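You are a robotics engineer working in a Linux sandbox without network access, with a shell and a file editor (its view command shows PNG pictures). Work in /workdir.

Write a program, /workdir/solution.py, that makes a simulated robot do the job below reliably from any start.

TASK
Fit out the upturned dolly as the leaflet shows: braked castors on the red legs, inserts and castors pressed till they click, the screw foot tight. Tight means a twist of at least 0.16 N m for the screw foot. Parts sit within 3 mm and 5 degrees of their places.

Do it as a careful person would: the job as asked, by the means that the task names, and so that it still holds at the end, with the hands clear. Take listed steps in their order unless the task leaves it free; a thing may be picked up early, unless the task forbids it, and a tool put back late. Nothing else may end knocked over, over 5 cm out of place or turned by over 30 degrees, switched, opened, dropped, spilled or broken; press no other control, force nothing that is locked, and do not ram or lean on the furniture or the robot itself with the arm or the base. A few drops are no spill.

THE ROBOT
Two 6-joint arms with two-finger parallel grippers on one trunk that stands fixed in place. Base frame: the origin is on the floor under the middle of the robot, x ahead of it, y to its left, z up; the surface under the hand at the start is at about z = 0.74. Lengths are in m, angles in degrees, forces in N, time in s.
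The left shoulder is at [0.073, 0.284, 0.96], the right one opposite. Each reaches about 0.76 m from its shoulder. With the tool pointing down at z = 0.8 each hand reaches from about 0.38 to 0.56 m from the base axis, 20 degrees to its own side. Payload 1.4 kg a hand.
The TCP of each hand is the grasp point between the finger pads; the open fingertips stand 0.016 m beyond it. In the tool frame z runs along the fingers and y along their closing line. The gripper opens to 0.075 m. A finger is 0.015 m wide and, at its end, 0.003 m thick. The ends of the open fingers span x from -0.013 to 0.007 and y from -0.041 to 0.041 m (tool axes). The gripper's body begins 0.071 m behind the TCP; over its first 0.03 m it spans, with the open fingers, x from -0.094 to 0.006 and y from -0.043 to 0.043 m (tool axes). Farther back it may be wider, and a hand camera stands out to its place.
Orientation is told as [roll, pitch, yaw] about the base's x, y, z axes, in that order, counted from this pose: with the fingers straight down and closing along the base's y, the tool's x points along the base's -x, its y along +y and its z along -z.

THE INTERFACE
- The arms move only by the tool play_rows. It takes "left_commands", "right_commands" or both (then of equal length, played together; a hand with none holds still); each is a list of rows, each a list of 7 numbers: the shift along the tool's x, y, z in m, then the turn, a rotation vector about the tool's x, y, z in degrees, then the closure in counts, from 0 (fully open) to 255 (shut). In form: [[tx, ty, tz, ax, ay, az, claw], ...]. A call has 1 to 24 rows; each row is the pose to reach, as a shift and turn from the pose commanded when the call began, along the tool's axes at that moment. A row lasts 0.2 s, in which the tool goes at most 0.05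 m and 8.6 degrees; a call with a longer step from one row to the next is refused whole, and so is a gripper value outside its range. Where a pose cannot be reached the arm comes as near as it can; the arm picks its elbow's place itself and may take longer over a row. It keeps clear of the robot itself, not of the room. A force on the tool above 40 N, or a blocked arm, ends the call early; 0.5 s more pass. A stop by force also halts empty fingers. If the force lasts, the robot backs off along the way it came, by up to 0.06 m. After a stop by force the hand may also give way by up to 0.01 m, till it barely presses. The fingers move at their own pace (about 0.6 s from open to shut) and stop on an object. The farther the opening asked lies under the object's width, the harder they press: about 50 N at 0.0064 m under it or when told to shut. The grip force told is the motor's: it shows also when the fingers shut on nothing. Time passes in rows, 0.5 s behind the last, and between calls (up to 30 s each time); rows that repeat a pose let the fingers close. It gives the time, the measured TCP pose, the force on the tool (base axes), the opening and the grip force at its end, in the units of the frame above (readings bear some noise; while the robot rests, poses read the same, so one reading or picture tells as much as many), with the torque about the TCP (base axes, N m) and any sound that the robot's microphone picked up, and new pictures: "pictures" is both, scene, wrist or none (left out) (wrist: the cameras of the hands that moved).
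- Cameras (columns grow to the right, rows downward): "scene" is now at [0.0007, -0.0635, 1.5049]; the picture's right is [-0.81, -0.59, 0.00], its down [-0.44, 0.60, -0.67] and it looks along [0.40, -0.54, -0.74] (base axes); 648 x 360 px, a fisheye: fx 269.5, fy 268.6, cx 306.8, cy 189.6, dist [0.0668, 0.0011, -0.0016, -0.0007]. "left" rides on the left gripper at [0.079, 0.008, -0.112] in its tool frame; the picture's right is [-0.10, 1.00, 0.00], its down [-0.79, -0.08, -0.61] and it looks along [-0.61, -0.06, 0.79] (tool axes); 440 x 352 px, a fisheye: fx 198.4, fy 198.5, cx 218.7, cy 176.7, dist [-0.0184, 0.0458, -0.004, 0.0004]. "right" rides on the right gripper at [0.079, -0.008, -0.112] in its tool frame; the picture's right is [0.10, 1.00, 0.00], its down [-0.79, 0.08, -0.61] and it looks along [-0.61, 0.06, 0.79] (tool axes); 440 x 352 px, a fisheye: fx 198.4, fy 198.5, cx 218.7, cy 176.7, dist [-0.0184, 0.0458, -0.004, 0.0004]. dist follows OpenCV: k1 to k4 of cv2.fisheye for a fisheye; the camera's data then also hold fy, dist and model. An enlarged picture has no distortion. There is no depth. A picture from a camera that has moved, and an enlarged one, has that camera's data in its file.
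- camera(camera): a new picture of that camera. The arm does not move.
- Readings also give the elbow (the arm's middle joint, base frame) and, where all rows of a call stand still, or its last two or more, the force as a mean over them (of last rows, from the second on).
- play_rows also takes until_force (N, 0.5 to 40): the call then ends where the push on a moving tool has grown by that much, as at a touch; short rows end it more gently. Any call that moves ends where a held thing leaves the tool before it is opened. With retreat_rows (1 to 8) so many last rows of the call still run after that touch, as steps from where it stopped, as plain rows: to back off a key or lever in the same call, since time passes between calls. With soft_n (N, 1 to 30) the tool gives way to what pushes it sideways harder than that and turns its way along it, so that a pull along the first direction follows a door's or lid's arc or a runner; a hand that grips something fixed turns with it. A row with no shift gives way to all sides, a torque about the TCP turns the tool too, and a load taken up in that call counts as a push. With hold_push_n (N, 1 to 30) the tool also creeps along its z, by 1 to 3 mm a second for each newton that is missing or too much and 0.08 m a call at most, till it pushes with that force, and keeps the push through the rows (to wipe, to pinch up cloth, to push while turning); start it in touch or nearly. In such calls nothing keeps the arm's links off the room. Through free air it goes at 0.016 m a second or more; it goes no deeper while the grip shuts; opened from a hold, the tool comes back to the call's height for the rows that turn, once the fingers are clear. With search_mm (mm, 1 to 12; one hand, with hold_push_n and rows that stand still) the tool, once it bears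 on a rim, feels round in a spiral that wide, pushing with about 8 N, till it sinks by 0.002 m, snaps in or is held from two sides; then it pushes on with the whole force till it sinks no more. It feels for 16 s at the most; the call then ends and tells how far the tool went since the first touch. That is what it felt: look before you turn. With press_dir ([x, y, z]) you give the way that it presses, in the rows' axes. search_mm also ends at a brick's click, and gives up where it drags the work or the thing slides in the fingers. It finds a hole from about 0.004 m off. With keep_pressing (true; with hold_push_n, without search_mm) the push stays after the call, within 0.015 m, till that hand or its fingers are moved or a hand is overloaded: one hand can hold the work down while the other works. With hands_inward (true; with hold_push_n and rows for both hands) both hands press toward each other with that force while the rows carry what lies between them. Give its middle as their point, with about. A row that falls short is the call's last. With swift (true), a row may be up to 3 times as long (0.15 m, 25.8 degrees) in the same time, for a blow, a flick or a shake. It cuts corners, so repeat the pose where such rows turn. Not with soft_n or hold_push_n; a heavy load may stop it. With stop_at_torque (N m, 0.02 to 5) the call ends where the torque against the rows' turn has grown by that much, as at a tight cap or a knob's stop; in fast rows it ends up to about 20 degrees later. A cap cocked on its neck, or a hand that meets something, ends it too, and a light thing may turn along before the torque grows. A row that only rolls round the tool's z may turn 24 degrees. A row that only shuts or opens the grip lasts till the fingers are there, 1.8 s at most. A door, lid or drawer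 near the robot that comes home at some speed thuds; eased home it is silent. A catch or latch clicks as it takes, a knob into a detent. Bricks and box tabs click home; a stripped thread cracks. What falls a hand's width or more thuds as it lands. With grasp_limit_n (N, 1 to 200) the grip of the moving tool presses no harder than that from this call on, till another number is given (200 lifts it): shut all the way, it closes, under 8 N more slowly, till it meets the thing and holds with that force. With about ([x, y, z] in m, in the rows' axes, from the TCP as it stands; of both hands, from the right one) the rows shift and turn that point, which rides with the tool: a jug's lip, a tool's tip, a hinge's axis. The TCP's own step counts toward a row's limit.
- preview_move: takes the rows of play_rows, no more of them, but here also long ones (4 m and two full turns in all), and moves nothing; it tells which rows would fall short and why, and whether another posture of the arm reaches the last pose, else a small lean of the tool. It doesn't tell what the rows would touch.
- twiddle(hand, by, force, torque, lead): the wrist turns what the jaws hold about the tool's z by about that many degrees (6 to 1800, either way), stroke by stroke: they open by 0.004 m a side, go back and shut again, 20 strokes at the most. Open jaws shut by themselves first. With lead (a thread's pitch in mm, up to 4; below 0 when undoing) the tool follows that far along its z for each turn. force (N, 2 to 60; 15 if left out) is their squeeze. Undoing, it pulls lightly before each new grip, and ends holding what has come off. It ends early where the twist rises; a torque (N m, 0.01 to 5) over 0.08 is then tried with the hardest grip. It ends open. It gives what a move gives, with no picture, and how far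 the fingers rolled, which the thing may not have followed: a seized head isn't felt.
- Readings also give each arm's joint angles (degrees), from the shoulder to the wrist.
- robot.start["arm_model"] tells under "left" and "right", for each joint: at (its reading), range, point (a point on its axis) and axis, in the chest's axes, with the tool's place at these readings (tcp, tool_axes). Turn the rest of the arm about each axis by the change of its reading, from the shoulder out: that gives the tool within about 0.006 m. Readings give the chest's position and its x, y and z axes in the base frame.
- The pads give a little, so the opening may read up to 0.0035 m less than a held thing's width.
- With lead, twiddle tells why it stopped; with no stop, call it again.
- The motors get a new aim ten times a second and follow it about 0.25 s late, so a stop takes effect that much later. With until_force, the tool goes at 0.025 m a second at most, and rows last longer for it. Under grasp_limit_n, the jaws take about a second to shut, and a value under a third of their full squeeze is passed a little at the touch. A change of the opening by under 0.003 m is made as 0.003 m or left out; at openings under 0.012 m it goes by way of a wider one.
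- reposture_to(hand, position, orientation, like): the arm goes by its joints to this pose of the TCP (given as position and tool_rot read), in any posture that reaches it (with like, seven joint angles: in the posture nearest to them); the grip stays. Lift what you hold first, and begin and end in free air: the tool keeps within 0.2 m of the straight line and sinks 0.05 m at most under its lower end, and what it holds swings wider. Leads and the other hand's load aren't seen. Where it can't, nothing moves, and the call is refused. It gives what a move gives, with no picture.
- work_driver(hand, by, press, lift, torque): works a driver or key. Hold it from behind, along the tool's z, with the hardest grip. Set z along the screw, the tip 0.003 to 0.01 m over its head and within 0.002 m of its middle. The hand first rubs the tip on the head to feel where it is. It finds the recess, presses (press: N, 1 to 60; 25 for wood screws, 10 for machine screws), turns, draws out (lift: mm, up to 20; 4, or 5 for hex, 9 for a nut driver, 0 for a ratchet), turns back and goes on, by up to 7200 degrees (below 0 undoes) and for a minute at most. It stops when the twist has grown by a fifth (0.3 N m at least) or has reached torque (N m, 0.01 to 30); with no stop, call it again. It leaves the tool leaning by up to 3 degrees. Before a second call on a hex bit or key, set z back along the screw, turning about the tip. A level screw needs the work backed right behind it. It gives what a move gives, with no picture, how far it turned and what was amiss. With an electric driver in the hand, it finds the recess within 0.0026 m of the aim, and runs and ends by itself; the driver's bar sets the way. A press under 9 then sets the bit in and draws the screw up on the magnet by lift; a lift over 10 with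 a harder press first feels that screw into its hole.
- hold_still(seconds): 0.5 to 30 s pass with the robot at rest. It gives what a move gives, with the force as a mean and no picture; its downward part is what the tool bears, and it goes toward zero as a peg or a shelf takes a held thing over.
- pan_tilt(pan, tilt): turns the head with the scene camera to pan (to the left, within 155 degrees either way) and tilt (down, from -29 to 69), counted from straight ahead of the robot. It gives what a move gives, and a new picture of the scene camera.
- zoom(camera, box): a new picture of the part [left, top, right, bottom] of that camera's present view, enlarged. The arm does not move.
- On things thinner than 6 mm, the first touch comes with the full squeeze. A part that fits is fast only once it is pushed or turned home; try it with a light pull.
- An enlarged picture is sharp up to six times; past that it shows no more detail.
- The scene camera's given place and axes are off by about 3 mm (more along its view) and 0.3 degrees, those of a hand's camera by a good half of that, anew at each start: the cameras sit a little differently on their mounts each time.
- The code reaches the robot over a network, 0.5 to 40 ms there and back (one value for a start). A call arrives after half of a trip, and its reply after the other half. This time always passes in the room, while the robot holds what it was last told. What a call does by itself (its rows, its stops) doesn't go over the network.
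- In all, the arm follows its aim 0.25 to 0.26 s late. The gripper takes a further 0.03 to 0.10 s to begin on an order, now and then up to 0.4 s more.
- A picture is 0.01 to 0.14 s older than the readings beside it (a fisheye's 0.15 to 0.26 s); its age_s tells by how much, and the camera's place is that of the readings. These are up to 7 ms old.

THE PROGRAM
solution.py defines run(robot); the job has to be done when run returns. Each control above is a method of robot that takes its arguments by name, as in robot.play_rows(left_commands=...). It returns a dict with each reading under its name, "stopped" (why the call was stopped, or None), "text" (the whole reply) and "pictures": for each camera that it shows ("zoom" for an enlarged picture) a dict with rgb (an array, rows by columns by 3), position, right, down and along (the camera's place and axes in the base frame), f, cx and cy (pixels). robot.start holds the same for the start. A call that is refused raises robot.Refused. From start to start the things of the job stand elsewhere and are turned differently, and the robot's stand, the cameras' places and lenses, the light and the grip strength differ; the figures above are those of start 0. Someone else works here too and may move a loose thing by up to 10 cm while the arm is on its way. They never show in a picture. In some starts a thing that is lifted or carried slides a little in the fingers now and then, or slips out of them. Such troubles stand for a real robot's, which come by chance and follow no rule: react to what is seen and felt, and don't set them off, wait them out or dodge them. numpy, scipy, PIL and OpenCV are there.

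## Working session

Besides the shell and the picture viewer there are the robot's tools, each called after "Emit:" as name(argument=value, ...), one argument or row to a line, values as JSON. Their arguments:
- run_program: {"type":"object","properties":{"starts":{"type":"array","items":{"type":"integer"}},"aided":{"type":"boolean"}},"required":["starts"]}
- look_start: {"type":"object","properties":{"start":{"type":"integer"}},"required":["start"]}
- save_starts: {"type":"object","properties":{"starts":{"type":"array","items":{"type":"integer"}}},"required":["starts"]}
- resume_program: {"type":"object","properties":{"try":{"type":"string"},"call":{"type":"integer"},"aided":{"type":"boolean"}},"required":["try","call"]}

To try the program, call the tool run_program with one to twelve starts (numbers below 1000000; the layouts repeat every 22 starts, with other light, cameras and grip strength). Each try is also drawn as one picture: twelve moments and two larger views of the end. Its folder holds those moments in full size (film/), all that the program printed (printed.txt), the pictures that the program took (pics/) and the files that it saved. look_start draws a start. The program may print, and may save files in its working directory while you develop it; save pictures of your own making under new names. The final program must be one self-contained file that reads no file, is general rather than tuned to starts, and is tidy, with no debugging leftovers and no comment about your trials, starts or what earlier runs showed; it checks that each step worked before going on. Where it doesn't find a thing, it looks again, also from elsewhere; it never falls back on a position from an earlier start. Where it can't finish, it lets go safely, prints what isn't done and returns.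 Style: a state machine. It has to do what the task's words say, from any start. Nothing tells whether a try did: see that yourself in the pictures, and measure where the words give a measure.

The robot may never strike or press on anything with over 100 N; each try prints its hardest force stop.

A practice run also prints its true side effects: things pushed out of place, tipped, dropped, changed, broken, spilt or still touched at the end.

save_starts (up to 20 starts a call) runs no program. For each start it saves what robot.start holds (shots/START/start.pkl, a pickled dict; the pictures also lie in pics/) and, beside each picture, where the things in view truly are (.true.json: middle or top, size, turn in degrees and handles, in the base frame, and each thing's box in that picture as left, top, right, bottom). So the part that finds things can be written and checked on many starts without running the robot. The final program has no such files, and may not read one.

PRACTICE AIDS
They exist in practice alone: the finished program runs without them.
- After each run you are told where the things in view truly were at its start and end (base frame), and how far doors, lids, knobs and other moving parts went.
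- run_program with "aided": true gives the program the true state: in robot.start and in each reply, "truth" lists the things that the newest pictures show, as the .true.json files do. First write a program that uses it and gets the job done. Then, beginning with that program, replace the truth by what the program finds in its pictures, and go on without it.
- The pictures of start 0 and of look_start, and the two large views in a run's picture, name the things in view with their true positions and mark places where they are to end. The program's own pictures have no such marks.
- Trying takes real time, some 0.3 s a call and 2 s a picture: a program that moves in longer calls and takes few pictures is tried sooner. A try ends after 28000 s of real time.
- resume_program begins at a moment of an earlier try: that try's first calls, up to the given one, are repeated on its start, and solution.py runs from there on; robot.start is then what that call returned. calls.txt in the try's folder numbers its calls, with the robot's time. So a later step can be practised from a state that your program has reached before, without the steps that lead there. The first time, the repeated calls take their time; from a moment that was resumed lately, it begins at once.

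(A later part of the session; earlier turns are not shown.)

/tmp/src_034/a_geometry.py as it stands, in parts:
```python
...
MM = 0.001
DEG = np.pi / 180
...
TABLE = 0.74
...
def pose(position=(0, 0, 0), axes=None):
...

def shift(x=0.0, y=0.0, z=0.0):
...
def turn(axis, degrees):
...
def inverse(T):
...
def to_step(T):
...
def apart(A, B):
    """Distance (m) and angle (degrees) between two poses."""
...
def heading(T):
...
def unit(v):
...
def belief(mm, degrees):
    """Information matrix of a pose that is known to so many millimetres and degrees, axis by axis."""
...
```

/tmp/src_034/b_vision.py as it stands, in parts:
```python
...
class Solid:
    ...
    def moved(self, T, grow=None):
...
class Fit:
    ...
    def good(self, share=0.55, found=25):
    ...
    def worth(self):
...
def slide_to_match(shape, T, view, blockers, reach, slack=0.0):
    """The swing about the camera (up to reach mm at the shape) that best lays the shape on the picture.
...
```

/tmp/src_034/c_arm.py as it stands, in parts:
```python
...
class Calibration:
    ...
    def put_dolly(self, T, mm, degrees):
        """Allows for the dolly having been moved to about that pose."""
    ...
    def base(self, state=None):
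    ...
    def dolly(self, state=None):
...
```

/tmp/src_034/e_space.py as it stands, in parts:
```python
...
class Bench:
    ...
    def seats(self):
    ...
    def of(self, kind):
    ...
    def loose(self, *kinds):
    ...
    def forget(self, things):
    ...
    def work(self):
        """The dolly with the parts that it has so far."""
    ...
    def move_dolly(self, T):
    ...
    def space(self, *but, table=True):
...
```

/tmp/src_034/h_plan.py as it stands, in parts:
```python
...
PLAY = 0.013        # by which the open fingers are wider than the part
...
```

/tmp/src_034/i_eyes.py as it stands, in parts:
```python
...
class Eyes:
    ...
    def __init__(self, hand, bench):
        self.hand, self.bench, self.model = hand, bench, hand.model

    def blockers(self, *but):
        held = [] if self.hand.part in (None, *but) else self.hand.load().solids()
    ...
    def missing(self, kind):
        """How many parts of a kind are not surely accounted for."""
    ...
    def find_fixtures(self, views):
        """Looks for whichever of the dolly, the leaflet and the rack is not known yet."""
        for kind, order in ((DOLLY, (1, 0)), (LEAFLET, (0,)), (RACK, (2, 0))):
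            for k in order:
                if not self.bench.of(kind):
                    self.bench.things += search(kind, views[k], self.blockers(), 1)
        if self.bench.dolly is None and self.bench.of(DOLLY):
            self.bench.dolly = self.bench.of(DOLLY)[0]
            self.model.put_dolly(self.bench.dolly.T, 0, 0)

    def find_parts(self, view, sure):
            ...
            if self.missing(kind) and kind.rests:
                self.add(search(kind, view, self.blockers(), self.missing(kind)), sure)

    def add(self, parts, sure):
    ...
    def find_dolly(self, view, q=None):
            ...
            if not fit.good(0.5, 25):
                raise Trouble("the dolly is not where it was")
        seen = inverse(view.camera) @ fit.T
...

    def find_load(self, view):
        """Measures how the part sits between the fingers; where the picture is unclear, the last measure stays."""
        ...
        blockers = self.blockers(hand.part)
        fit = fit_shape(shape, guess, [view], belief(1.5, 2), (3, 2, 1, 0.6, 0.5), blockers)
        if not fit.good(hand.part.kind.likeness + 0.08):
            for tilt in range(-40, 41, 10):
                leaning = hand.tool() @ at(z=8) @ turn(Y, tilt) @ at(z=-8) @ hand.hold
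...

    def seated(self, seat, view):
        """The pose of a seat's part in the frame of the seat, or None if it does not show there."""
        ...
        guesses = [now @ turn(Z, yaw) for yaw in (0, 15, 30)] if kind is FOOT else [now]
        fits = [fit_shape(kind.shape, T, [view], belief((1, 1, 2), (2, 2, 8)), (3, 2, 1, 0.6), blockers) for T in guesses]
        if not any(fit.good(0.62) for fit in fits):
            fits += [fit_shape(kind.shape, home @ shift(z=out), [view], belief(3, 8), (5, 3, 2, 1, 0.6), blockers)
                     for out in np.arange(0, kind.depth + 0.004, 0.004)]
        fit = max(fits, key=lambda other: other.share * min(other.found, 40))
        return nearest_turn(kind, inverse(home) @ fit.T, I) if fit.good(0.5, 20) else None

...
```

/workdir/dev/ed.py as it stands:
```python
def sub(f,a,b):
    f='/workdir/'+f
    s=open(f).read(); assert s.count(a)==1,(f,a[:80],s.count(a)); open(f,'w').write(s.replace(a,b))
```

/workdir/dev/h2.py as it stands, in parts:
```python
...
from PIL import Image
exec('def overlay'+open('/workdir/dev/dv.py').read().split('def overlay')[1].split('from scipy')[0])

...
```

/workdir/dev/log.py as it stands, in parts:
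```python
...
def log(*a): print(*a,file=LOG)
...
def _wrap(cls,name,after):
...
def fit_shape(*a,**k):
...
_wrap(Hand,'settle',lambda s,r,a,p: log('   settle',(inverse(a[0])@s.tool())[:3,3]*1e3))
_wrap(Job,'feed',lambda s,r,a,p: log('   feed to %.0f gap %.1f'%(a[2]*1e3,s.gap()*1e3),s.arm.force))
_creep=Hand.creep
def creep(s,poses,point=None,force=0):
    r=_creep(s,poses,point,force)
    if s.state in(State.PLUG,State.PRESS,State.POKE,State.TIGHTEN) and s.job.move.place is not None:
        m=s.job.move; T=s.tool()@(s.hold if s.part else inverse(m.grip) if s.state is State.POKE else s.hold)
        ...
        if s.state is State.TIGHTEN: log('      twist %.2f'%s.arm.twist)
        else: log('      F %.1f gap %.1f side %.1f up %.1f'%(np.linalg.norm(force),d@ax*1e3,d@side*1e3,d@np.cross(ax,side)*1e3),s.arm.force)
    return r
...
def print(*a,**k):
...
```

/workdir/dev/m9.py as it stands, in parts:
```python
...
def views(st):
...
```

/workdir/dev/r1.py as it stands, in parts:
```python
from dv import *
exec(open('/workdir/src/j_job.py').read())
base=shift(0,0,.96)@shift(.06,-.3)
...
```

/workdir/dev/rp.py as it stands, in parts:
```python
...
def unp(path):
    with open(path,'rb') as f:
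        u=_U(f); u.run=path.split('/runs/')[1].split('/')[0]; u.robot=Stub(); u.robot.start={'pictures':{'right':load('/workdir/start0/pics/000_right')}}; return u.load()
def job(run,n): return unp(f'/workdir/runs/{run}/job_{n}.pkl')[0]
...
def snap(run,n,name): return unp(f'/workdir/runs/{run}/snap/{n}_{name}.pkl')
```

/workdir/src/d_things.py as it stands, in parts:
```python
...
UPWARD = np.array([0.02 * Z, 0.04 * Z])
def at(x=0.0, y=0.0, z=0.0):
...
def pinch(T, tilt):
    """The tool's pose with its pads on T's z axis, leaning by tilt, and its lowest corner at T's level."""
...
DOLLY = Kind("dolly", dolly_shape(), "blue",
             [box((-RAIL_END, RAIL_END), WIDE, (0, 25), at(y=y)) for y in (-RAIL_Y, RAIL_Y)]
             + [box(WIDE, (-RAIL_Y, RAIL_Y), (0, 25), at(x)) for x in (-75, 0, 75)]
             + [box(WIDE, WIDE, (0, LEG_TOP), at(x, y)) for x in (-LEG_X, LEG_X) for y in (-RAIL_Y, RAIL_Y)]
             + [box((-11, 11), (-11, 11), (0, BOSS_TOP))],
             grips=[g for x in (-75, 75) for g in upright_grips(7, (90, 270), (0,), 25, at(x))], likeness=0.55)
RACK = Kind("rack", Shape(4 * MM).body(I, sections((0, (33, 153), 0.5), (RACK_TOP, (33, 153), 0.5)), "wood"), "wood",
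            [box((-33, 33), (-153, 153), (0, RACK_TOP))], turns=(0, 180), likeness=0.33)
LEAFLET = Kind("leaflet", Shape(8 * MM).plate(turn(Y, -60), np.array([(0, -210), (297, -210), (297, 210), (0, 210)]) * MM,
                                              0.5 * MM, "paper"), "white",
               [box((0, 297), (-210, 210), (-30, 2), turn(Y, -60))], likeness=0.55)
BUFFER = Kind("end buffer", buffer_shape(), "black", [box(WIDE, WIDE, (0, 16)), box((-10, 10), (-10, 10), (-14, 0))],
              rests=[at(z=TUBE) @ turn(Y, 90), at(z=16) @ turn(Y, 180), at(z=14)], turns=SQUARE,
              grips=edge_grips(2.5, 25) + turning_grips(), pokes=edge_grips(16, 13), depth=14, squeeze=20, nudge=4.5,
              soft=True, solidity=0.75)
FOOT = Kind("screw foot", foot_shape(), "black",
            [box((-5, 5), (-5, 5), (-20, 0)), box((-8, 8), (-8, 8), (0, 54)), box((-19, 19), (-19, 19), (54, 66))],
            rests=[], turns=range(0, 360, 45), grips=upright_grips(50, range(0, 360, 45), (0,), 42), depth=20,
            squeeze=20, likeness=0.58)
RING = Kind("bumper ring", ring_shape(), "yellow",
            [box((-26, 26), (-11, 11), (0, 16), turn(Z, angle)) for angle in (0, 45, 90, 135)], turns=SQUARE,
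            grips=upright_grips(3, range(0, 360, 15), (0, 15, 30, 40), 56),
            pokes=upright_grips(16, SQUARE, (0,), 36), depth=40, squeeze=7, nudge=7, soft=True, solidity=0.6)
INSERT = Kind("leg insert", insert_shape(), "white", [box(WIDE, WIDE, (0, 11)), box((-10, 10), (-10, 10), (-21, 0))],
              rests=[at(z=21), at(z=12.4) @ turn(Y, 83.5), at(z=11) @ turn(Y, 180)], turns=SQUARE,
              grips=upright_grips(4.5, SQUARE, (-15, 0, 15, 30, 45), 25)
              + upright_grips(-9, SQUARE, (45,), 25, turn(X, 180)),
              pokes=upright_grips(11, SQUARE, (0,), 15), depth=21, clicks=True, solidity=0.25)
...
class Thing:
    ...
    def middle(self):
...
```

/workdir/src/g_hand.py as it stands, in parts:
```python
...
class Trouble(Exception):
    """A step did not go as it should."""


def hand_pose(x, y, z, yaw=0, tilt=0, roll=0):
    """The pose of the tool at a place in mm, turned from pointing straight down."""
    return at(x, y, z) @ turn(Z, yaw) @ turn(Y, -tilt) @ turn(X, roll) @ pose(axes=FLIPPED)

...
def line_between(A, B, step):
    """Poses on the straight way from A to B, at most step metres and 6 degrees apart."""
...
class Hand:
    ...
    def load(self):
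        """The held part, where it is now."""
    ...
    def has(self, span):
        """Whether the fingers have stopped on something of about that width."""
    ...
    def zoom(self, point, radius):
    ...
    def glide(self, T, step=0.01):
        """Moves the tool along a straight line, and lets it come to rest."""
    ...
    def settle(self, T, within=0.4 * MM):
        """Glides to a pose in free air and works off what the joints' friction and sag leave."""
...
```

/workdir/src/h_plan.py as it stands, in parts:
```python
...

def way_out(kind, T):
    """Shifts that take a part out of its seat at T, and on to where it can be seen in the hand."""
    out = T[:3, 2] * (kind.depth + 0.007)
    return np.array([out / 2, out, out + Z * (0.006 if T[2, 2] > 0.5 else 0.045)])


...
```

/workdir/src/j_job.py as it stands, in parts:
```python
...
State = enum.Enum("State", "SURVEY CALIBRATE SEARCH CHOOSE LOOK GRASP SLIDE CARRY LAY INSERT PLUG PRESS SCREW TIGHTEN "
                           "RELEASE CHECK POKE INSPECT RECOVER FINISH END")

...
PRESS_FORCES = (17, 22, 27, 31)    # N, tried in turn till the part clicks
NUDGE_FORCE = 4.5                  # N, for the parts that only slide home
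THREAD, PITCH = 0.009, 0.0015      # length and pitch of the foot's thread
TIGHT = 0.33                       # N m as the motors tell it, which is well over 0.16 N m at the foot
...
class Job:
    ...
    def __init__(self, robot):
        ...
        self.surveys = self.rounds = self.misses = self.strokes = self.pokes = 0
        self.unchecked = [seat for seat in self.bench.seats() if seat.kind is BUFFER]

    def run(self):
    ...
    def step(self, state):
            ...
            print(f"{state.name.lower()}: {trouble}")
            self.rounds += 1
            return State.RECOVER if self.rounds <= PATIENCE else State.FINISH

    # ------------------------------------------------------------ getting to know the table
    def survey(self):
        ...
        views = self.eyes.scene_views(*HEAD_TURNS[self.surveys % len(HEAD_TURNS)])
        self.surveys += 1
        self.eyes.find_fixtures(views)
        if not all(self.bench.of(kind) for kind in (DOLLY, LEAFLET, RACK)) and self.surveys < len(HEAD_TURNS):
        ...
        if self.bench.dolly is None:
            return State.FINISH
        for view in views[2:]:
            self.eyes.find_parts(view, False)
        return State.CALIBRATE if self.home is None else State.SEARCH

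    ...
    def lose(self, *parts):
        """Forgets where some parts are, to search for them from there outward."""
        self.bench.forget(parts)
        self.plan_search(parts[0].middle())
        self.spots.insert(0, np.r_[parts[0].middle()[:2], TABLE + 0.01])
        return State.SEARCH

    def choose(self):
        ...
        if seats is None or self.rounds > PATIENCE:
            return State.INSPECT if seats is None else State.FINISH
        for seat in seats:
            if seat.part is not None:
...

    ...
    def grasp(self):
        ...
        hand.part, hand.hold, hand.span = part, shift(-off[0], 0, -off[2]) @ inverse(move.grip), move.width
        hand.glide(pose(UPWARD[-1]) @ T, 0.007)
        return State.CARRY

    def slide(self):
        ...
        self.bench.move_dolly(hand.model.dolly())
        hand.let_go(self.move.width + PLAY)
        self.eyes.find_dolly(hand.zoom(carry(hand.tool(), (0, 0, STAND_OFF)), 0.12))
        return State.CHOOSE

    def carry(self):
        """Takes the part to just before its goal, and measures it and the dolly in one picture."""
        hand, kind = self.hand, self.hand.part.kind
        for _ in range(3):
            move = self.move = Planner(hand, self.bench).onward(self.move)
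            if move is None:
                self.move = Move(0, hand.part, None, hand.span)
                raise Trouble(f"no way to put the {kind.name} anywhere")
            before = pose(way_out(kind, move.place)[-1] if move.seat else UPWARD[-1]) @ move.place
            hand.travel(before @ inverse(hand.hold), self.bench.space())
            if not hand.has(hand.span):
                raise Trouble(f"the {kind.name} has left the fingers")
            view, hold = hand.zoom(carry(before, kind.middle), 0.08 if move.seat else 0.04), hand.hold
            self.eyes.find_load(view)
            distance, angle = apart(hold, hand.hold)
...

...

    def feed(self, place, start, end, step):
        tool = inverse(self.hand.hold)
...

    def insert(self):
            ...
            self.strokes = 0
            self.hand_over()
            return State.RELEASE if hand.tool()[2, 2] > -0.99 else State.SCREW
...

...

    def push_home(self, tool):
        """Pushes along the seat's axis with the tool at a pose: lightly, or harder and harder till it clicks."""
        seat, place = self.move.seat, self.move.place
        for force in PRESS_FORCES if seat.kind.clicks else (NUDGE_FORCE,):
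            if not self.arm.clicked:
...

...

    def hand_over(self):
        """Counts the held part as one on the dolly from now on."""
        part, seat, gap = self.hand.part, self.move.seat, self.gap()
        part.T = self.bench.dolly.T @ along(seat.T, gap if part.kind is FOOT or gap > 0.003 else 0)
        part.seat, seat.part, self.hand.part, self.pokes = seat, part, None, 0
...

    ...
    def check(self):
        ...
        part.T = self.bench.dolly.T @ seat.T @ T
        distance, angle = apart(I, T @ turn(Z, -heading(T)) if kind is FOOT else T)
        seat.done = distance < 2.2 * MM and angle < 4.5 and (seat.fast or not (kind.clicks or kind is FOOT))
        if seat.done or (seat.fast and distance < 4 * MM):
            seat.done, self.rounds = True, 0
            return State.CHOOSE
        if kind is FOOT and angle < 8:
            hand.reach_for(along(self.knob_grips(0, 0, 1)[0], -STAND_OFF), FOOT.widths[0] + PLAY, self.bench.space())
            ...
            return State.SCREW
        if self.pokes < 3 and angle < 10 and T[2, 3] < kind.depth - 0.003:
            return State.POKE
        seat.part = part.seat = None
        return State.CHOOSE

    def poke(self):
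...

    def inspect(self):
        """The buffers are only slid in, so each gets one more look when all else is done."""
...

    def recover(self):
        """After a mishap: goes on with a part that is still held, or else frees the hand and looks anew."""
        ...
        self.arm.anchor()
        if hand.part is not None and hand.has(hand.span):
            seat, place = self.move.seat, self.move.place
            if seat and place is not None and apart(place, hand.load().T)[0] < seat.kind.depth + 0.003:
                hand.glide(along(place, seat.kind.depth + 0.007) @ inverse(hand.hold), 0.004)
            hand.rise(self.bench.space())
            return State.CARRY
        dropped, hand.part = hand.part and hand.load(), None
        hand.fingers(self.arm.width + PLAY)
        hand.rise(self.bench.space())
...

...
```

```bash
cd /workdir/dev; cat > /tmp/e2.py <<'E'
import sys; sys.path.insert(0,'/workdir/dev')
from ed import sub
f='src/i_eyes.py'
sub(f,'''        self.hand, self.bench, self.model = hand, bench, hand.model
''','''        self.hand, self.bench, self.model = hand, bench, hand.model
        self.upset = set()    # kinds of which a part has gone astray and may have toppled
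''')
sub(f,'''        """Looks for whichever of the dolly, the leaflet and the rack is not known yet."""
        for kind, order in ((DOLLY, (1, 0)), (LEAFLET, (0,)), (RACK, (2, 0))):
            for k in order:
                if not self.bench.of(kind):
                    self.bench.things += search(kind, views[k], self.blockers(), 1)
        if self.bench.dolly is None and self.bench.of(DOLLY):
            self.bench.dolly = self.bench.of(DOLLY)[0]
            self.model.put_dolly(self.bench.dolly.T, 0, 0)
''','''        """Finds the dolly, the leaflet and the rack; one that is known is corrected if it has clearly been moved."""
        bench = self.bench
        for kind, order in ((DOLLY, (1, 0)), (LEAFLET, (0,)), (RACK, (2, 0))):
            known = bench.of(kind)
            blockers = self.blockers(*bench.work() if known and kind is DOLLY else known)
            found = next((thing for k in order for thing in search(kind, views[k], blockers, 1)), None)
            if found and not known:
                bench.things.append(found)
                if kind is DOLLY:
                    bench.dolly = found
                    self.model.put_dolly(found.T, 0, 0)
            elif found and np.linalg.norm(found.middle() - known[0].middle()) > 0.02:
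                if kind is DOLLY:
                    self.model.put_dolly(pose(self.model.base()[:3, 3] - self.hand.arm.base[:3, 3]) @ found.T, 8, 1)
                    bench.move_dolly(self.model.dolly())
                else:
                    known[0].T = found.T
''')
sub(f,'''search(kind, view, self.blockers(), self.missing(kind)), sure)''','''search(kind, view, self.blockers(), self.missing(kind), sure and kind in self.upset), sure)''')
sub(f,'''                raise Trouble("the dolly is not where it was")''','''                raise Astray("the dolly is not where it was")''')
sub(f,'''        fit = fit_shape(shape, guess, [view], belief(1.5, 2), (3, 2, 1, 0.6, 0.5), blockers)
        if not fit.good(hand.part.kind.likeness + 0.08):
''','''        fit, looser = (fit_shape(shape, guess, [view], belief(2.5, degrees), (4, 3, 2, 1, 0.6, 0.5), blockers)
                       for degrees in (0.7 if hand.part.kind is BUFFER else 2, 5))
        fit = looser if looser.worth() > 1.1 * fit.worth() else fit
        if not fit.good(hand.part.kind.likeness + 0.08):
''')
sub(f,'''        fits = [fit_shape(kind.shape, T, [view], belief((1, 1, 2), (2, 2, 8)), (3, 2, 1, 0.6), blockers) for T in guesses]
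        if not any(fit.good(0.62) for fit in fits):
            fits += [fit_shape(kind.shape, home @ shift(z=out), [view], belief(3, 8), (5, 3, 2, 1, 0.6), blockers)
                     for out in np.arange(0, kind.depth + 0.004, 0.004)]
        fit = max(fits, key=lambda other: other.share * min(other.found, 40))
''','''        prior = belief((1, 1, 2), (1, 1, 0.7) if kind in (BUFFER, INSERT) else (2, 2, 8))
        fits = [fit_shape(kind.shape, T, [view], prior, (3, 2, 1, 0.6), blockers) for T in guesses]
        if not any(fit.good(0.66) for fit in fits):
            fits += [fit_shape(kind.shape, home @ shift(z=out), [view], belief(3, 8), (5, 3, 2, 1, 0.6), blockers)
                     for out in np.arange(0, kind.depth + 0.004, 0.004)]
        if not any(fit.good(0.66) for fit in fits):
            for side, tilt in itertools.product(range(0, 360, 45), (12, 25)):
                cocked = home @ shift(z=kind.depth - 0.004) @ turn(Z, side) @ turn(X, tilt) @ turn(Z, -side)
                start = slide_to_match(kind.shape, cocked, view, blockers, 10, 1.5)[1]
                fits.append(fit_shape(kind.shape, cocked, [view], belief(5, 10), (5, 3, 2, 1, 0.6), blockers, start))
        fit = max(fits, key=lambda other: other.share * min(other.found, 40))
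''')
sub('src/g_hand.py','''    """A step did not go as it should."""
''','''    """A step did not go as it should."""


class Astray(Trouble):
    """The table is no longer as it was found."""
''')
f='src/j_job.py'
sub(f,'POKE INSPECT RECOVER','POKE RECOVER')
sub(f,'''NUDGE_FORCE = 4.5                  # N, for the parts that only slide home
''','''WAGGLE = np.array([(0.2 * np.cos(k * np.pi / 2), 0.2 * np.sin(k * np.pi / 2), -1) for k in (0, 1, 2, 3)] + [-Z])
''')
sub(f,'''        self.unchecked = [seat for seat in self.bench.seats() if seat.kind is BUFFER]
''','''        self.astray = False
''')
sub(f,'''            self.rounds += 1
            return State.RECOVER if''','''            self.rounds += 1
            self.astray |= isinstance(trouble, Astray)
            return State.RECOVER if''')
sub(f,'''        self.surveys += 1
        self.eyes''','''        self.surveys, self.astray = self.surveys + 1, False
        self.eyes''')
sub(f,'''        self.bench.forget(parts)
''','''        self.bench.forget(parts)
        self.eyes.upset.add(parts[0].kind)
''')
sub(f,'''            return State.INSPECT if seats is None else State.FINISH
''','''            return State.FINISH
        if self.astray:
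            return State.SURVEY
''')
sub(f,'''        hand.glide(pose(UPWARD[-1]) @ T, 0.007)
''','''        way, part.way = part.way, UPWARD
        for step in way[1:]:
            hand.glide(pose(step) @ T, 0.007)
''')
sub(f,'''        hand, kind = self.hand, self.hand.part.kind
        for _ in range(3):
''','''        hand, kind = self.hand, self.hand.part.kind
        if self.astray or self.misses > (3 if kind.rests else 8):
            self.move.seat = self.move.place = None
        for _ in range(3):
''')
sub(f,'''        hand.let_go(self.move.width + PLAY)
        return State.CHOOSE

    # ------------------------------------------------------------ fitting''','''        hand.let_go(self.move.width + PLAY)
        return State.CHOOSE if part.kind.rests and askew(part.kind, part.T) < 1 else self.lose(part)

    # ------------------------------------------------------------ fitting''')
s=open('/workdir/'+f).read()
a=s.index('    def feed(self, place'); b=s.index('    def push_home(')
s=s[:a]+'''    def ease_in(self, place, goal, stride):
        """Leads the held part along its seat's axis to a gap of goal, stride by stride; where it sticks, pushes harder
        and waggles the push. Tells whether it has gone well in."""
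        hand, kind, force = self.hand, self.hand.part.kind, 0.0
        self.arm.clicked = False
        while self.gap() > goal + 0.003 and force <= kind.nudge:
            gap = self.gap()
            ahead = max(gap - stride, goal)
            poses = np.array([along(place, np.interp(k, (-1, 2), (gap, ahead))) for k in range(len(WAGGLE))])
            hand.creep(poses @ inverse(hand.hold), poses[:, :3, 3], force * WAGGLE @ place[:3, :3].T)
            gone = (gap - self.gap()) / (gap - ahead)
            force = force + kind.nudge / 4 if gone < 0.35 else force / 2 if gone > 1.2 else force
        return self.gap() < 0.6 * kind.depth

    def insert(self):
        """Leads a part down into its seat; after misses it is tried a little to one side."""
        hand, kind = self.hand, self.hand.part.kind
        aside = turn(Z, 135 * self.misses) @ shift(0.0015) @ turn(Z, -135 * self.misses) if self.misses > 1 else I
        place = self.move.place @ aside
        hand.settle(along(place, kind.depth + 0.004) @ inverse(hand.hold), 0.6 * MM)
        if not self.ease_in(place, THREAD - 0.001 if kind is FOOT else 0, 0.007):
            return self.draw_back(place)
        if kind is FOOT:
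            self.strokes = 0
            self.hand_over()
            return State.RELEASE if lean(hand.tool()) > 8 else State.SCREW
        return State.PRESS

    def plug(self):
        """Feels for the table with the buffer, which sets its height, and pushes it into the rail."""
        hand, move, tool = self.hand, self.move, inverse(self.hand.hold)
        hand.glide(shift(z=0.003) @ along(move.place, BUFFER.depth + 0.007) @ tool)
        move.place = self.seat_as_seen(hand.zoom(along(move.place, -0.02)[:3, 3], 0.08))
        before = along(move.place, BUFFER.depth + 0.006)
        hand.creep(np.array([before @ tool] * 4), before[:3, 3], -3.5 * Z)
        height = np.clip(hand.load().T[2, 3] - before[2, 3], -0.002, 0.002)
        aside = np.cross(Z, before[:3, 2]) * (0, 0, 1.3, -1.3)[self.misses % 4] * MM
        move.place = pose(aside + Z * height) @ move.place
        hand.settle(shift(z=0.001) @ along(move.place, BUFFER.depth + 0.004) @ tool, 0.7 * MM)
        return State.PRESS if self.ease_in(move.place, 0, 0.0045) else self.draw_back(move.place)

    def draw_back(self, place):
        tool = inverse(self.hand.hold)
        self.hand.creep(line_between(along(place, self.gap()) @ tool, along(place, self.hand.part.kind.depth + 0.009) @ tool, 0.003))
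        self.misses += 1
        return State.CARRY

'''+s[b:]
a=s.index('    def inspect(self)'); b=s.index('    def recover(')
s=s[:a]+s[b:]
open('/workdir/'+f,'w').write(s)
sub(f,'else (NUDGE_FORCE,):','else (seat.kind.nudge,):')
sub(f,'''        seat.done = distance < 2.2 * MM and angle < 4.5 and (seat.fast or not (kind.clicks or kind is FOOT))
        if seat.done or (seat.fast and distance < 4 * MM):
            seat.done, self.rounds = True, 0
            return State.CHOOSE
''','''        if kind.clicks or kind is FOOT:
            seat.done = seat.fast and distance < 4 * MM
        else:
            seat.done = distance < (2.2 + 0.3 * self.pokes) * MM and angle < 4.5
        if seat.done:
            self.rounds = 0
            return State.CHOOSE
''')
sub(f,'''        if self.pokes < 3 and angle < 10 and T[2, 3] < kind.depth - 0.003:
            return State.POKE
        seat.part = part.seat = None
        return State.CHOOSE
''','''        if self.pokes < 3 and angle < 10 and T[2, 3] < kind.depth + (0.001 if kind is BUFFER else -0.002):
            return State.POKE
        seat.part = part.seat = None
        part.way = way_out(kind, self.bench.dolly.T @ seat.T) * np.clip(1 - T[2, 3] / (kind.depth + 0.02), 0.5, 1)
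        return State.CHOOSE
''')
sub(f,'''        if hand.part is not None and hand.has(hand.span):
            seat, place = self.move.seat, self.move.place
            if seat and place is not None and apart(place, hand.load().T)[0] < seat.kind.depth + 0.003:
                hand.glide(along(place, seat.kind.depth + 0.007) @ inverse(hand.hold), 0.004)
            hand.rise(self.bench.space())
            return State.CARRY
        dropped, hand.part = hand.part and hand.load(), None
''','''        move = self.move
        if hand.part is not None and hand.has(hand.span):
            if move.seat and move.place is not None and apart(move.place, hand.load().T)[0] < move.seat.kind.depth + 0.003:
                hand.glide(along(move.place, move.seat.kind.depth + 0.007) @ inverse(hand.hold), 0.004)
            hand.rise(self.bench.space())
            return State.CARRY
        if hand.part is not None and self.misses and move.seat:
            self.hand_over(move.seat.kind.depth / 2)
        dropped, hand.part = hand.part and hand.load(), None
''')
sub(f,'''    def hand_over(self):
        """Counts the held part as one on the dolly from now on."""
        part, seat, gap = self.hand.part, self.move.seat, self.gap()
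''','''    def hand_over(self, gap):
        """Counts the held part as one on the dolly from now on."""
        part, seat = self.hand.part, self.move.seat
''')
s=open('/workdir/'+f).read().replace('self.hand_over()','self.hand_over(self.gap())'); open('/workdir/'+f,'w').write(s)
sub('dev/log.py','''_wrap(Job,'feed',lambda s,r,a,p: log('   feed to %.0f gap %.1f'%(a[2]*1e3,s.gap()*1e3),s.arm.force))
''','')
sub('dev/log.py','in(State.PLUG,State.PRESS','in(State.INSERT,State.PLUG,State.PRESS')
sub('dev/log.py','%(np.linalg.norm(force),','%(np.linalg.norm(np.atleast_2d(force)[-1]),')
E
python /tmp/e2.py; ./build.sh log.py
cat > r7.py <<'E'
from rp import *
import re
# re-run seated and find_load on all snapshots of a run batch, compare with the logs
U6=np.r_[[1e3]*3,[1/DEG]*3]
for f in sorted(glob.glob('/workdir/runs/%s*/log.txt'%sys.argv[1])):
    run=f.split('/')[-2]
    for l in open(f):
        m=re.match(r'   seated #(\d+) ([a-z ]+) (\S+) x(\d+) (.*)',l)
        if m and m[2]!='screw foot':
            try: J,(seat,v)=snap(run,int(m[1]),'seated')
            except Exception as e: continue
            T=J.eyes.seated(seat,v); s=None if T is None else to_step(T)*U6
            if s is None or np.linalg.norm(s[:3])>1.8 or np.linalg.norm(s[3:])>3.5: print(run,m[1],m[2],m[3],m[5],'NOW',None if s is None else s.round(1),flush=True)
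E
time python r7.py 034
```

```text
2314 solution.py
034_start10 78 bumper ring 179/0.97 [-0.59  0.26 32.48  1.46 17.62  0.1 ]  NOW [-0.6  0.3 32.5  1.5 17.6  0.1]
034_start10 86 leg insert 121/1.00 [ 0.29  0.15 -2.03  0.18  1.45  0.18] fast NOW [ 0.4  0.1 -2.1  0.1  0.5  0.1]
034_start10 91 leg insert 122/1.00 [ 0.2  -0.01 -2.27 -0.1   1.51  0.28] fast NOW [ 0.3 -0.  -2.3 -0.1  0.5  0.2]
034_start11 122 end buffer 68/1.00 [-0.65  0.52  1.67 -0.39 -0.01 -2.21]  NOW [-0.7  0.7  1.7  0.8 -0.4 -1.8]
034_start12 85 leg insert 122/1.00 [ 0.25 -0.07 -2.2  -0.31  1.69  0.28] fast NOW [ 0.4 -0.  -2.3 -0.2  0.7  0.2]
034_start12 89 leg insert 122/1.00 [ 0.43  0.03 -2.84 -0.3   1.59  0.08] fast NOW [ 0.6  0.1 -2.9 -0.1  0.7  0.1]
034_start12 94 leg insert 120/1.00 [ 0.42  0.1  -1.89 -0.32  0.74 -0.13] fast NOW [ 0.5  0.1 -2.  -0.1  0.4 -0.1]
034_start12 99 leg insert 107/1.00 [-0.11  0.04 -2.43  0.25 -0.84  0.01] fast NOW [-0.2  0.  -2.5  0.1 -0.2  0. ]
034_start12 107 plain castor 209/0.78 [ 0.16  0.36 -2.06 -0.1  -0.47 -0.09] fast NOW [ 0.2  0.4 -2.1 -0.1 -0.5 -0.1]
034_start12 116 end buffer 69/1.00 [-0.84 -0.55  1.79  1.18  0.29 -1.3 ]  NOW [-0.9 -0.5  1.8  1.1  0.1 -1.1]
034_start12 117 end buffer 65/1.00 [-0.86 -0.68  1.46  1.11 -0.19 -1.33]  NOW [-0.9 -0.7  1.5  1.1 -0.1 -1.2]
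034_start12 118 end buffer 35/1.00 [ 0.32 -0.33  1.79  0.31 -0.49 -0.35]  NOW [ 0.3 -0.4  1.8  0.1 -0.5  0.4]
034_start13 81 leg insert 119/1.00 [ 0.71  0.   -2.82  0.04  1.1  -0.1 ] fast NOW [ 0.8  0.  -2.9  0.   0.5 -0.1]
034_start13 85 leg insert 120/1.00 [ 0.6  -0.03 -2.87 -0.    0.91 -0.06] fast NOW [ 0.7 -0.  -2.9  0.   0.4 -0. ]
034_start13 89 leg insert 120/1.00 [ 0.48  0.08 -1.98 -0.3   0.86  0.12] fast NOW [ 0.6  0.1 -2.1 -0.1  0.4  0.1]
034_start13 93 leg insert 109/1.00 [ 0.79 -0.08 -1.73 -0.43  0.02 -0.43] fast NOW [ 0.8 -0.  -1.7 -0.1  0.  -0.2]
034_start13 101 plain castor 216/0.81 [ 0.23  0.39 -2.12 -0.07 -0.39 -0.14] fast NOW [ 0.2  0.4 -2.1 -0.1 -0.4 -0.1]
034_start14 37 end buffer 74/1.00 [-0.37 -0.02  2.13  0.71 -0.17 -1.46]  NOW [-0.8  0.1  2.2  0.5 -0.2 -0.6]
034_start14 84 leg insert 123/1.00 [ 0.09 -0.01 -1.77 -0.08  1.56  0.58] fast NOW [ 0.2 -0.  -1.9 -0.1  0.6  0.3]
034_start14 88 leg insert 121/1.00 [ 0.32 -0.03 -2.44 -0.24  1.32  0.01] fast NOW [ 0.4 -0.  -2.5 -0.1  0.6  0. ]
034_start14 104 plain castor 216/0.80 [ 0.17  0.52 -2.34 -0.09 -0.44  0.17] fast NOW [ 0.2  0.5 -2.3 -0.1 -0.4  0.2]
034_start14 113 end buffer 73/0.92 [ -0.85   0.11   2.06   0.92  -0.02 -11.43]  NOW [-0.8  0.6  2.1  0.7 -0.1 -1.5]
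034_start15 91 leg insert 119/0.98 [ 0.44  0.1  -2.28 -0.06  1.33  0.46] fast NOW [ 0.5  0.1 -2.3 -0.1  0.6  0.3]
034_start15 95 leg insert 122/1.00 [ 0.56  0.1  -2.82 -0.16  0.98 -0.12] fast NOW [ 0.6  0.1 -2.9 -0.1  0.5 -0.1]
034_start15 99 leg insert 120/1.00 [ 0.56 -0.06 -1.99 -0.24  0.95 -0.11] fast NOW [ 0.6 -0.  -2.1 -0.1  0.5 -0.1]
034_start15 103 leg insert 120/1.00 [ 0.49  0.06 -1.63 -0.4   0.71 -0.19] fast NOW [ 0.6  0.1 -1.7 -0.1  0.4 -0.1]
034_start16 17 end buffer 71/1.00 [ 0.35 -0.41  2.84  0.47 -0.61  1.22]  NOW [ 0.7 -0.3  3.   0.3 -0.1  0.4]
034_start16 104 plain castor 208/0.78 [ 0.09  0.37 -2.07  0.14 -0.4  -0.13] fast NOW [ 0.1  0.4 -2.1  0.1 -0.4 -0.1]
034_start5 37 end buffer 69/1.00 [-0.34  0.19  1.78  0.04 -0.32 -1.28]  NOW [-0.6  0.3  1.9 -0.  -0.3 -0.5]
034_start5 67 bumper ring 169/0.94 [ 0.67 -0.32 11.51 -0.28 -4.75 -2.03]  NOW [ 0.7 -0.3 11.5 -0.3 -4.8 -2. ]
034_start5 81 leg insert 121/1.00 [ 0.16  0.49 -2.48 -1.46  0.42  0.29] fast NOW [ 0.2  0.6 -2.6 -0.6  0.1  0.1]
034_start5 85 leg insert 122/1.00 [ 0.27  0.02 -2.4  -0.09  1.44  0.06] fast NOW [ 0.4  0.  -2.5 -0.   0.6  0. ]
034_start5 89 leg insert 99/1.00 [ 0.39 -0.12 -1.76 -0.42  1.26 -0.26] fast NOW [ 0.4 -0.1 -1.8 -0.1  0.6 -0.1]
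034_start5 93 leg insert 61/0.75 [ 0.17 -0.1  -1.07  0.29 -0.29  0.59] fast NOW [ 0.9  0.  -1.6 -0.1 -0.1 -0.2]
034_start5 97 plain castor 176/0.66 [ 0.22  0.09 -2.01  0.07 -0.31 -0.1 ] fast NOW [ 0.2  0.1 -2.   0.1 -0.3 -0.1]
034_start5 111 end buffer 73/1.00 [-0.87 -0.4   2.55  0.06 -0.39 -1.18]  NOW [-0.8 -0.4  2.5  0.1 -0.3 -1.2]
034_start5 112 end buffer 73/1.00 [-1.26 -0.07  2.56  0.02 -0.2  -1.21]  NOW [-1.3 -0.1  2.5  0.  -0.3 -1.2]
034_start5 113 end buffer 72/0.99 [-1.63  0.14  2.64  0.07 -0.18 -1.03]  NOW [-1.6  0.1  2.6  0.  -0.2 -1.1]
034_start5 114 end buffer 74/1.00 [-1.95 -0.01  2.99 -0.03 -0.05 -0.74]  NOW [-1.9 -0.   3.   0.  -0.1 -0.9]
034_start6 56 end buffer 67/0.96 [-0.25  0.32  2.52 -0.3  -0.44 -1.84]  NOW [-0.3  0.5  2.6 -0.1 -0.2 -0.5]
034_start6 92 bumper ring 56/0.27 None  NOW [  1.2   2.2  34.2 -24.6   8.7   2.5]
034_start6 93 bumper ring 75/0.34 None  NOW [  0.5   0.5  34.6 -25.6   9.2   2.1]
034_start7 71 bumper ring 167/0.92 [ 0.21 -0.61 10.24  0.41 -4.38 -0.36]  NOW [ 0.2 -0.6 10.2  0.4 -4.4 -0.4]
034_start8 42 end buffer 71/1.00 [-0.31  0.11  1.98  0.21 -0.09 -1.37]  NOW [-0.7  0.2  2.1  0.1 -0.1 -0.6]
034_start8 82 bumper ring 145/0.91 [ 0.08 -0.19  0.82  0.02  0.3  -8.1 ]  NOW [ 0.1 -0.2  0.8  0.   0.3 -8.1]
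034_start8 87 leg insert 119/0.98 [ 0.34  0.06 -2.16 -0.18  1.24  0.38] fast NOW [ 0.5  0.1 -2.3 -0.1  0.6  0.2]
034_start8 91 leg insert 119/1.00 [ 0.09  0.   -2.09 -0.07  0.79  0.01] fast NOW [ 0.2  0.  -2.1 -0.   0.4  0. ]
034_start8 116 end buffer 68/1.00 [-0.74  0.12  1.87  0.66 -0.29 -1.35]  NOW [-0.8  0.1  1.9  0.5 -0.3 -1.3]
034_start8 117 end buffer 73/1.00 [-0.79 -0.02  2.5   0.38 -0.23 -1.17]  NOW [-0.7 -0.   2.5  0.3 -0.1 -1.3]
034_start9 34 end buffer 91/0.96 [ 0.48 -0.46 11.34  1.06 -1.09  1.34]  NOW [ 0.8 -0.4 11.4  0.6 -0.3  0.5]
real	0m55.871s
user	0m55.803s
sys	0m0.644s
```

```bash
cd /workdir/dev; cat > /tmp/e3.py <<'E'
import sys; sys.path.insert(0,'/workdir/dev')
from ed import sub
f='src/j_job.py'
sub(f,'''        distance, angle = apart(I, T @ turn(Z, -heading(T)) if kind is FOOT else T)
''','''        gap, angle = max(T[2, 3], 0), apart(I, T @ turn(Z, -heading(T)))[1]
        distance = np.linalg.norm((*T[:2, 3], gap))
''')
sub(f,"angle < 10 and T[2, 3] < kind.depth","angle < 10 and gap < kind.depth")
sub(f,"way_out(kind, self.bench.dolly.T @ seat.T) * np.clip(1 - T[2, 3] / (kind.depth + 0.02), 0.5, 1)","way_out(kind, self.bench.dolly.T @ seat.T, gap)")
sub('src/h_plan.py','''def way_out(kind, T):
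    """Shifts that take a part out of its seat at T, and on to where it can be seen in the hand."""
    out = T[:3, 2] * (kind.depth + 0.007)
''','''def way_out(kind, T, gap=0.0):
    """Shifts that take a part out of its seat at T, from a gap on, and then to where it can be seen in the hand."""
    out = T[:3, 2] * max(kind.depth + 0.007 - gap, 0.015)
''')
E
python /tmp/e3.py
cat > x_ring.py <<'E'

VARIANTS=[(40,0,7),(40,3,7),(40,6,7),(40,3,4),(40,3,12),(30,0,7),(30,3,7),(30,5,7),(15,0,7),(15,3,7),(0,0,7),(0,2,7),(0,0,4),(0,-2,7)]
def _choose(s):
    while VARIANTS:
        s.var=tilt,off,RING.squeeze=VARIANTS.pop(0)
        RING.grips=np.array([turn(Z,y)@at(off)@pinch(at(z=3),tilt) for y in range(0,360,15)]); RING.widths=np.full(24,.056)
        P=Planner(s.hand,s.bench)
        s.move=cheapest(best_grip(P.taking(p),p,place=p.T) for p in s.bench.loose(RING))
        if s.move: return State.LOOK
        print('no way',s.var)
    return State.FINISH
def _carry(s):
    h=s.hand; h0=h.hold; w=[]
    for k in range(2):
        s.eyes.find_load(h.zoom(h.load().middle(),.045)); s.eyes.find_load(h.zoom(h.load().middle(),.045))
        T0=h.tool()@h0; d=h.load().middle()-carry(T0,RING.middle); out=unit((-h.tool()[:3,0]+h.tool()[:3,2])*(1,1,0))
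        w.append('out %.1f up %.1f rot %s w %.1f'%(d@out*1e3,d[2]*1e3,to_step(h.hold@inverse(h0))[3:]/DEG,s.arm.width*1e3))
        if k==0: T=h.tool(); h.glide(shift(z=.04)@T); h.glide(T); s.robot.hold_still(seconds=10)
    print(s.var,*w,sep=' | ')
    s.move.place=pose(np.r_[h.load().T[:2,3],TABLE],s.move.place[:3,:3])
    return State.LAY
Job.choose=_choose; Job.carry=_carry
E
./build.sh log.py x_ring.py
```

```text
2337 solution.py
```

Emit:
run_program(
  starts=[6,12],
)

```text
start 6: the program ran to its end; ended at 646 s after 332 calls; force stops 0; side effects: none; picture: runs/035_start6/film.png
truly, at the start (base frame, m): end buffer middle [0.256, -0.77, 0.752], turned -109.0 degrees; bumper ring middle [0.226, 0.01, 0.748], turned -99.0 degrees; end buffer middle [0.308, -0.774, 0.752], turned 74.0 degrees; bumper ring middle [0.323, 0.032, 0.748], turned -65.0 degrees; end buffer middle [0.369, -0.721, 0.752], turned -105.0 degrees; bumper ring middle [0.418, 0.027, 0.748], turned -63.0 degrees; end buffer middle [0.423, -0.727, 0.752], turned 50.0 degrees; bumper ring middle [0.61, -0.057, 0.748], turned -107.0 degrees; leg insert middle [0.221, -0.522, 0.756], turned -125.0 degrees; plain castor middle [0.23, -0.168, 0.792], turned -80.0 degrees; leg insert middle [0.324, -0.583, 0.756], turned -99.0 degrees; plain castor middle [0.413, -0.136, 0.792], turned -80.0 degrees; leg insert middle [0.441, -0.607, 0.756], turned -115.0 degrees; braked castor middle [0.292, -0.16, 0.792], turned -80.0 degrees; leg insert middle [0.499, -0.616, 0.756], turned -81.0 degrees; braked castor middle [0.475, -0.129, 0.792], turned -80.0 degrees
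truly, at the end (base frame, m): end buffer middle [0.256, -0.77, 0.752], turned -109.0 degrees; bumper ring middle [0.226, 0.01, 0.748], turned -99.0 degrees; end buffer middle [0.308, -0.774, 0.752], turned 74.0 degrees; bumper ring middle [0.318, 0.035, 0.748], turned -64.0 degrees; end buffer middle [0.369, -0.721, 0.752], turned -105.0 degrees; bumper ring middle [0.411, 0.013, 0.748], turned -65.0 degrees; end buffer middle [0.423, -0.727, 0.752], turned 50.0 degrees; bumper ring middle [0.61, -0.057, 0.748], turned -107.0 degrees; leg insert middle [0.221, -0.522, 0.756], turned -125.0 degrees; plain castor middle [0.23, -0.168, 0.792], turned -80.0 degrees; leg insert middle [0.324, -0.583, 0.756], turned -99.0 degrees; plain castor middle [0.413, -0.136, 0.792], turned -80.0 degrees; leg insert middle [0.441, -0.607, 0.756], turned -115.0 degrees; braked castor middle [0.292, -0.16, 0.792], turned -80.0 degrees; leg insert middle [0.499, -0.616, 0.756], turned -81.0 degrees; braked castor middle [0.475, -0.129, 0.792], turned -80.0 degrees
(40, 0, 7) | out 0.5 up -0.1 rot [-0.17 -0.17  0.2 ] w 54.0 | out 0.4 up -0.0 rot [-0.3  -0.18 -0.  ] w 54.0
(40, 3, 7) | out -0.3 up -0.9 rot [-0.63 -0.03 -0.13] w 52.9 | out -0.4 up -0.9 rot [-0.66 -0.02 -0.24] w 52.9
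(40, 6, 7) | out 0.4 up 0.5 rot [-0.09  0.01  0.34] w 53.6 | out 0.3 up 0.5 rot [-0.06  0.04  0.25] w 53.6
(40, 3, 4) | out -0.0 up -0.7 rot [-0.18 -0.    0.01] w 53.6 | out -0.1 up -0.7 rot [-0.12  0.01  0.02] w 53.6
(40, 3, 12) | out 0.2 up -1.6 rot [-0.38 -0.32  0.04] w 52.6 | out 0.2 up -1.6 rot [-0.4  -0.31 -0.08] w 52.6
(30, 0, 7) | out 0.1 up -0.1 rot [ 0.2  -0.56  0.17] w 53.6 | out 0.1 up -0.2 rot [ 0.16 -0.6   0.16] w 53.6
(30, 3, 7) | out -0.0 up -1.2 rot [-0.39 -0.27  0.17] w 53.6 | out -0.1 up -1.2 rot [-0.28 -0.23  0.25] w 53.6
(30, 5, 7) | out 0.9 up 0.5 rot [-0.27 -0.42  0.17] w 53.3 | out 0.9 up 0.5 rot [-0.26 -0.38  0.18] w 53.3
(15, 0, 7) | out 0.4 up -1.6 rot [-0.19 -0.44 -0.28] w 54.0 | out 0.4 up -1.6 rot [-0.19 -0.47 -0.24] w 54.0
(15, 3, 7) | out -0.6 up 1.0 rot [-0.21 -0.25 -0.41] w 53.6 | out -0.8 up -5.1 rot [-1.19 -1.55 -4.01] w 52.2
(0, 0, 7) | out 0.4 up -0.9 rot [-0.05 -0.88 -0.06] w 54.0 | out 0.5 up -0.9 rot [-0.03 -0.87 -0.06] w 54.0
(0, 2, 7) | out 0.8 up -1.0 rot [-0.23 -0.74  0.13] w 53.3 | out 0.8 up -1.0 rot [-0.21 -0.73  0.1 ] w 53.3
(0, 0, 4) | out 0.9 up -0.7 rot [-0.11 -0.91  0.15] w 54.7 | out 0.9 up -0.7 rot [-0.1  -0.9   0.09] w 54.7
(0, -2, 7) | out 2.3 up -1.2 rot [-0.03 -0.81  0.19] w 53.3 | out 2.4 up -1.2 rot [-0.05 -0.81  0.27] w 53.3
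Not done: end buffer at the red corner 1, end buffer at the red corner 2, end buffer at the blue corner 1, end buffer at the blue corner 2, screw foot at the middle boss, bumper ring at the blue corner 1, bumper ring at the blue corner 2, bumper ring at the red corner 1, bumper ring at the red corner 2, leg insert at the blue corner 1, leg insert at the blue corner 2, leg insert at the red corner 1, leg insert at the red corner 2, plain castor at the blue corner 1, plain castor at the blue corner 2, braked castor at the red corner 1, braked castor at the red corner 2

start 12: the program ran to its end; ended at 587 s after 310 calls; force stops 0; side effects: none; picture: runs/035_start12/film.png
truly, at the start (base frame, m): end buffer middle [0.237, -0.715, 0.752], turned -97.0 degrees; bumper ring middle [0.23, 0.02, 0.748], turned -85.0 degrees; end buffer middle [0.369, -0.791, 0.752], turned 72.0 degrees; bumper ring middle [0.308, -0.033, 0.748], turned -88.0 degrees; end buffer middle [0.321, -0.769, 0.752], turned -102.0 degrees; bumper ring middle [0.398, 0.005, 0.748], turned -114.0 degrees; end buffer middle [0.312, -0.718, 0.752], turned 79.0 degrees; bumper ring middle [0.541, -0.021, 0.748], turned -56.0 degrees; leg insert middle [0.272, -0.594, 0.756], turned -121.0 degrees; plain castor middle [0.226, -0.15, 0.792], turned -86.0 degrees; leg insert middle [0.387, -0.706, 0.756], turned -68.0 degrees; plain castor middle [0.412, -0.136, 0.792], turned -86.0 degrees; leg insert middle [0.266, -0.652, 0.756], turned -56.0 degrees; braked castor middle [0.288, -0.149, 0.792], turned -86.0 degrees; leg insert middle [0.429, -0.638, 0.756], turned -59.0 degrees; braked castor middle [0.474, -0.134, 0.792], turned -86.0 degrees
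truly, at the end (base frame, m): end buffer middle [0.237, -0.715, 0.752], turned -97.0 degrees; bumper ring middle [0.23, 0.02, 0.748], turned -85.0 degrees; end buffer middle [0.369, -0.791, 0.752], turned 72.0 degrees; bumper ring middle [0.308, -0.033, 0.748], turned -88.0 degrees; end buffer middle [0.321, -0.769, 0.752], turned -102.0 degrees; bumper ring middle [0.4, -0.009, 0.748], turned -109.0 degrees; end buffer middle [0.312, -0.718, 0.752], turned 79.0 degrees; bumper ring middle [0.525, -0.037, 0.748], turned -58.0 degrees; leg insert middle [0.272, -0.594, 0.756], turned -121.0 degrees; plain castor middle [0.226, -0.15, 0.792], turned -86.0 degrees; leg insert middle [0.387, -0.706, 0.756], turned -68.0 degrees; plain castor middle [0.412, -0.136, 0.792], turned -86.0 degrees; leg insert middle [0.266, -0.652, 0.756], turned -56.0 degrees; braked castor middle [0.288, -0.149, 0.792], turned -86.0 degrees; leg insert middle [0.429, -0.638, 0.756], turned -59.0 degrees; braked castor middle [0.474, -0.134, 0.792], turned -86.0 degrees
(40, 0, 7) | out 0.9 up -0.1 rot [ 0.04 -0.38 -0.06] w 54.0 | out 1.0 up -0.1 rot [ 0.08 -0.42 -0.02] w 54.0
(40, 3, 7) | out -0.2 up 0.5 rot [-0.15 -0.25  0.02] w 53.8 | out -0.3 up 0.5 rot [-0.07 -0.22  0.12] w 53.8
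(40, 6, 7) | out -0.5 up 0.1 rot [-0.1  -0.09 -0.18] w 52.9 | out -0.5 up 0.1 rot [-0.08 -0.08 -0.15] w 52.9
(40, 3, 4) | out 1.0 up 0.9 rot [ 0.27 -0.42 -0.05] w 53.8 | out 0.9 up 0.9 rot [ 0.17 -0.41 -0.18] w 53.8
(40, 3, 12) | out -0.8 up -1.8 rot [-0.47 -0.1  -0.14] w 52.4 | out -0.8 up -1.8 rot [-0.53 -0.11 -0.29] w 52.4
(30, 0, 7) | out 0.3 up 0.2 rot [-0.36 -0.09 -0.28] w 52.9 | out 0.4 up 0.2 rot [-0.09 -0.2  -0.22] w 52.9
(30, 3, 7) | out 0.6 up 1.5 rot [-0.06 -0.58 -0.43] w 53.8 | out 0.7 up 1.4 rot [-0.15 -0.71 -0.42] w 53.8
(30, 5, 7) | out -0.0 up 1.5 rot [ 0.31 -0.4  -0.76] w 53.8 | out -0.0 up 1.5 rot [ 0.3  -0.38 -0.72] w 53.8
(15, 0, 7) | out 0.5 up -0.7 rot [ 0.26 -0.25 -0.03] w 53.8 | out 0.4 up -0.6 rot [ 0.29 -0.19  0.08] w 53.8
(15, 3, 7) | out -0.3 up 0.2 rot [0.2  0.05 0.03] w 53.5 | out -0.3 up 0.2 rot [0.19 0.07 0.09] w 53.5
(0, 0, 7) | out -0.1 up -0.5 rot [-0.06 -0.31 -0.16] w 52.6 | out -0.0 up -0.6 rot [-0.03 -0.35 -0.17] w 52.6
(0, 2, 7) | out 0.7 up -0.8 rot [-0.05 -0.66 -0.32] w 53.8 | out 0.7 up -0.8 rot [-0.06 -0.68 -0.34] w 53.8
grasp: the arm was stopped (stopped in row 8 (right hand): the held thing left the tool; the commanded pose is now the measured one)
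(0, -2, 7) | out 0.6 up 0.2 rot [ 0.01 -0.89 -0.23] w 53.5 | out 0.6 up 0.1 rot [ 0.02 -0.94 -0.23] w 53.5
Not done: end buffer at the red corner 1, end buffer at the red corner 2, end buffer at the blue corner 1, end buffer at the blue corner 2, screw foot at the middle boss, bumper ring at the blue corner 1, bumper ring at the blue corner 2, bumper ring at the red corner 1, bumper ring at the red corner 2, leg insert at the blue corner 1, leg insert at the blue corner 2, leg insert at the red corner 1, leg insert at the red corner 2, plain castor at the blue corner 1, plain castor at the blue corner 2, braked castor at the red corner 1, braked castor at the red corner 2
```

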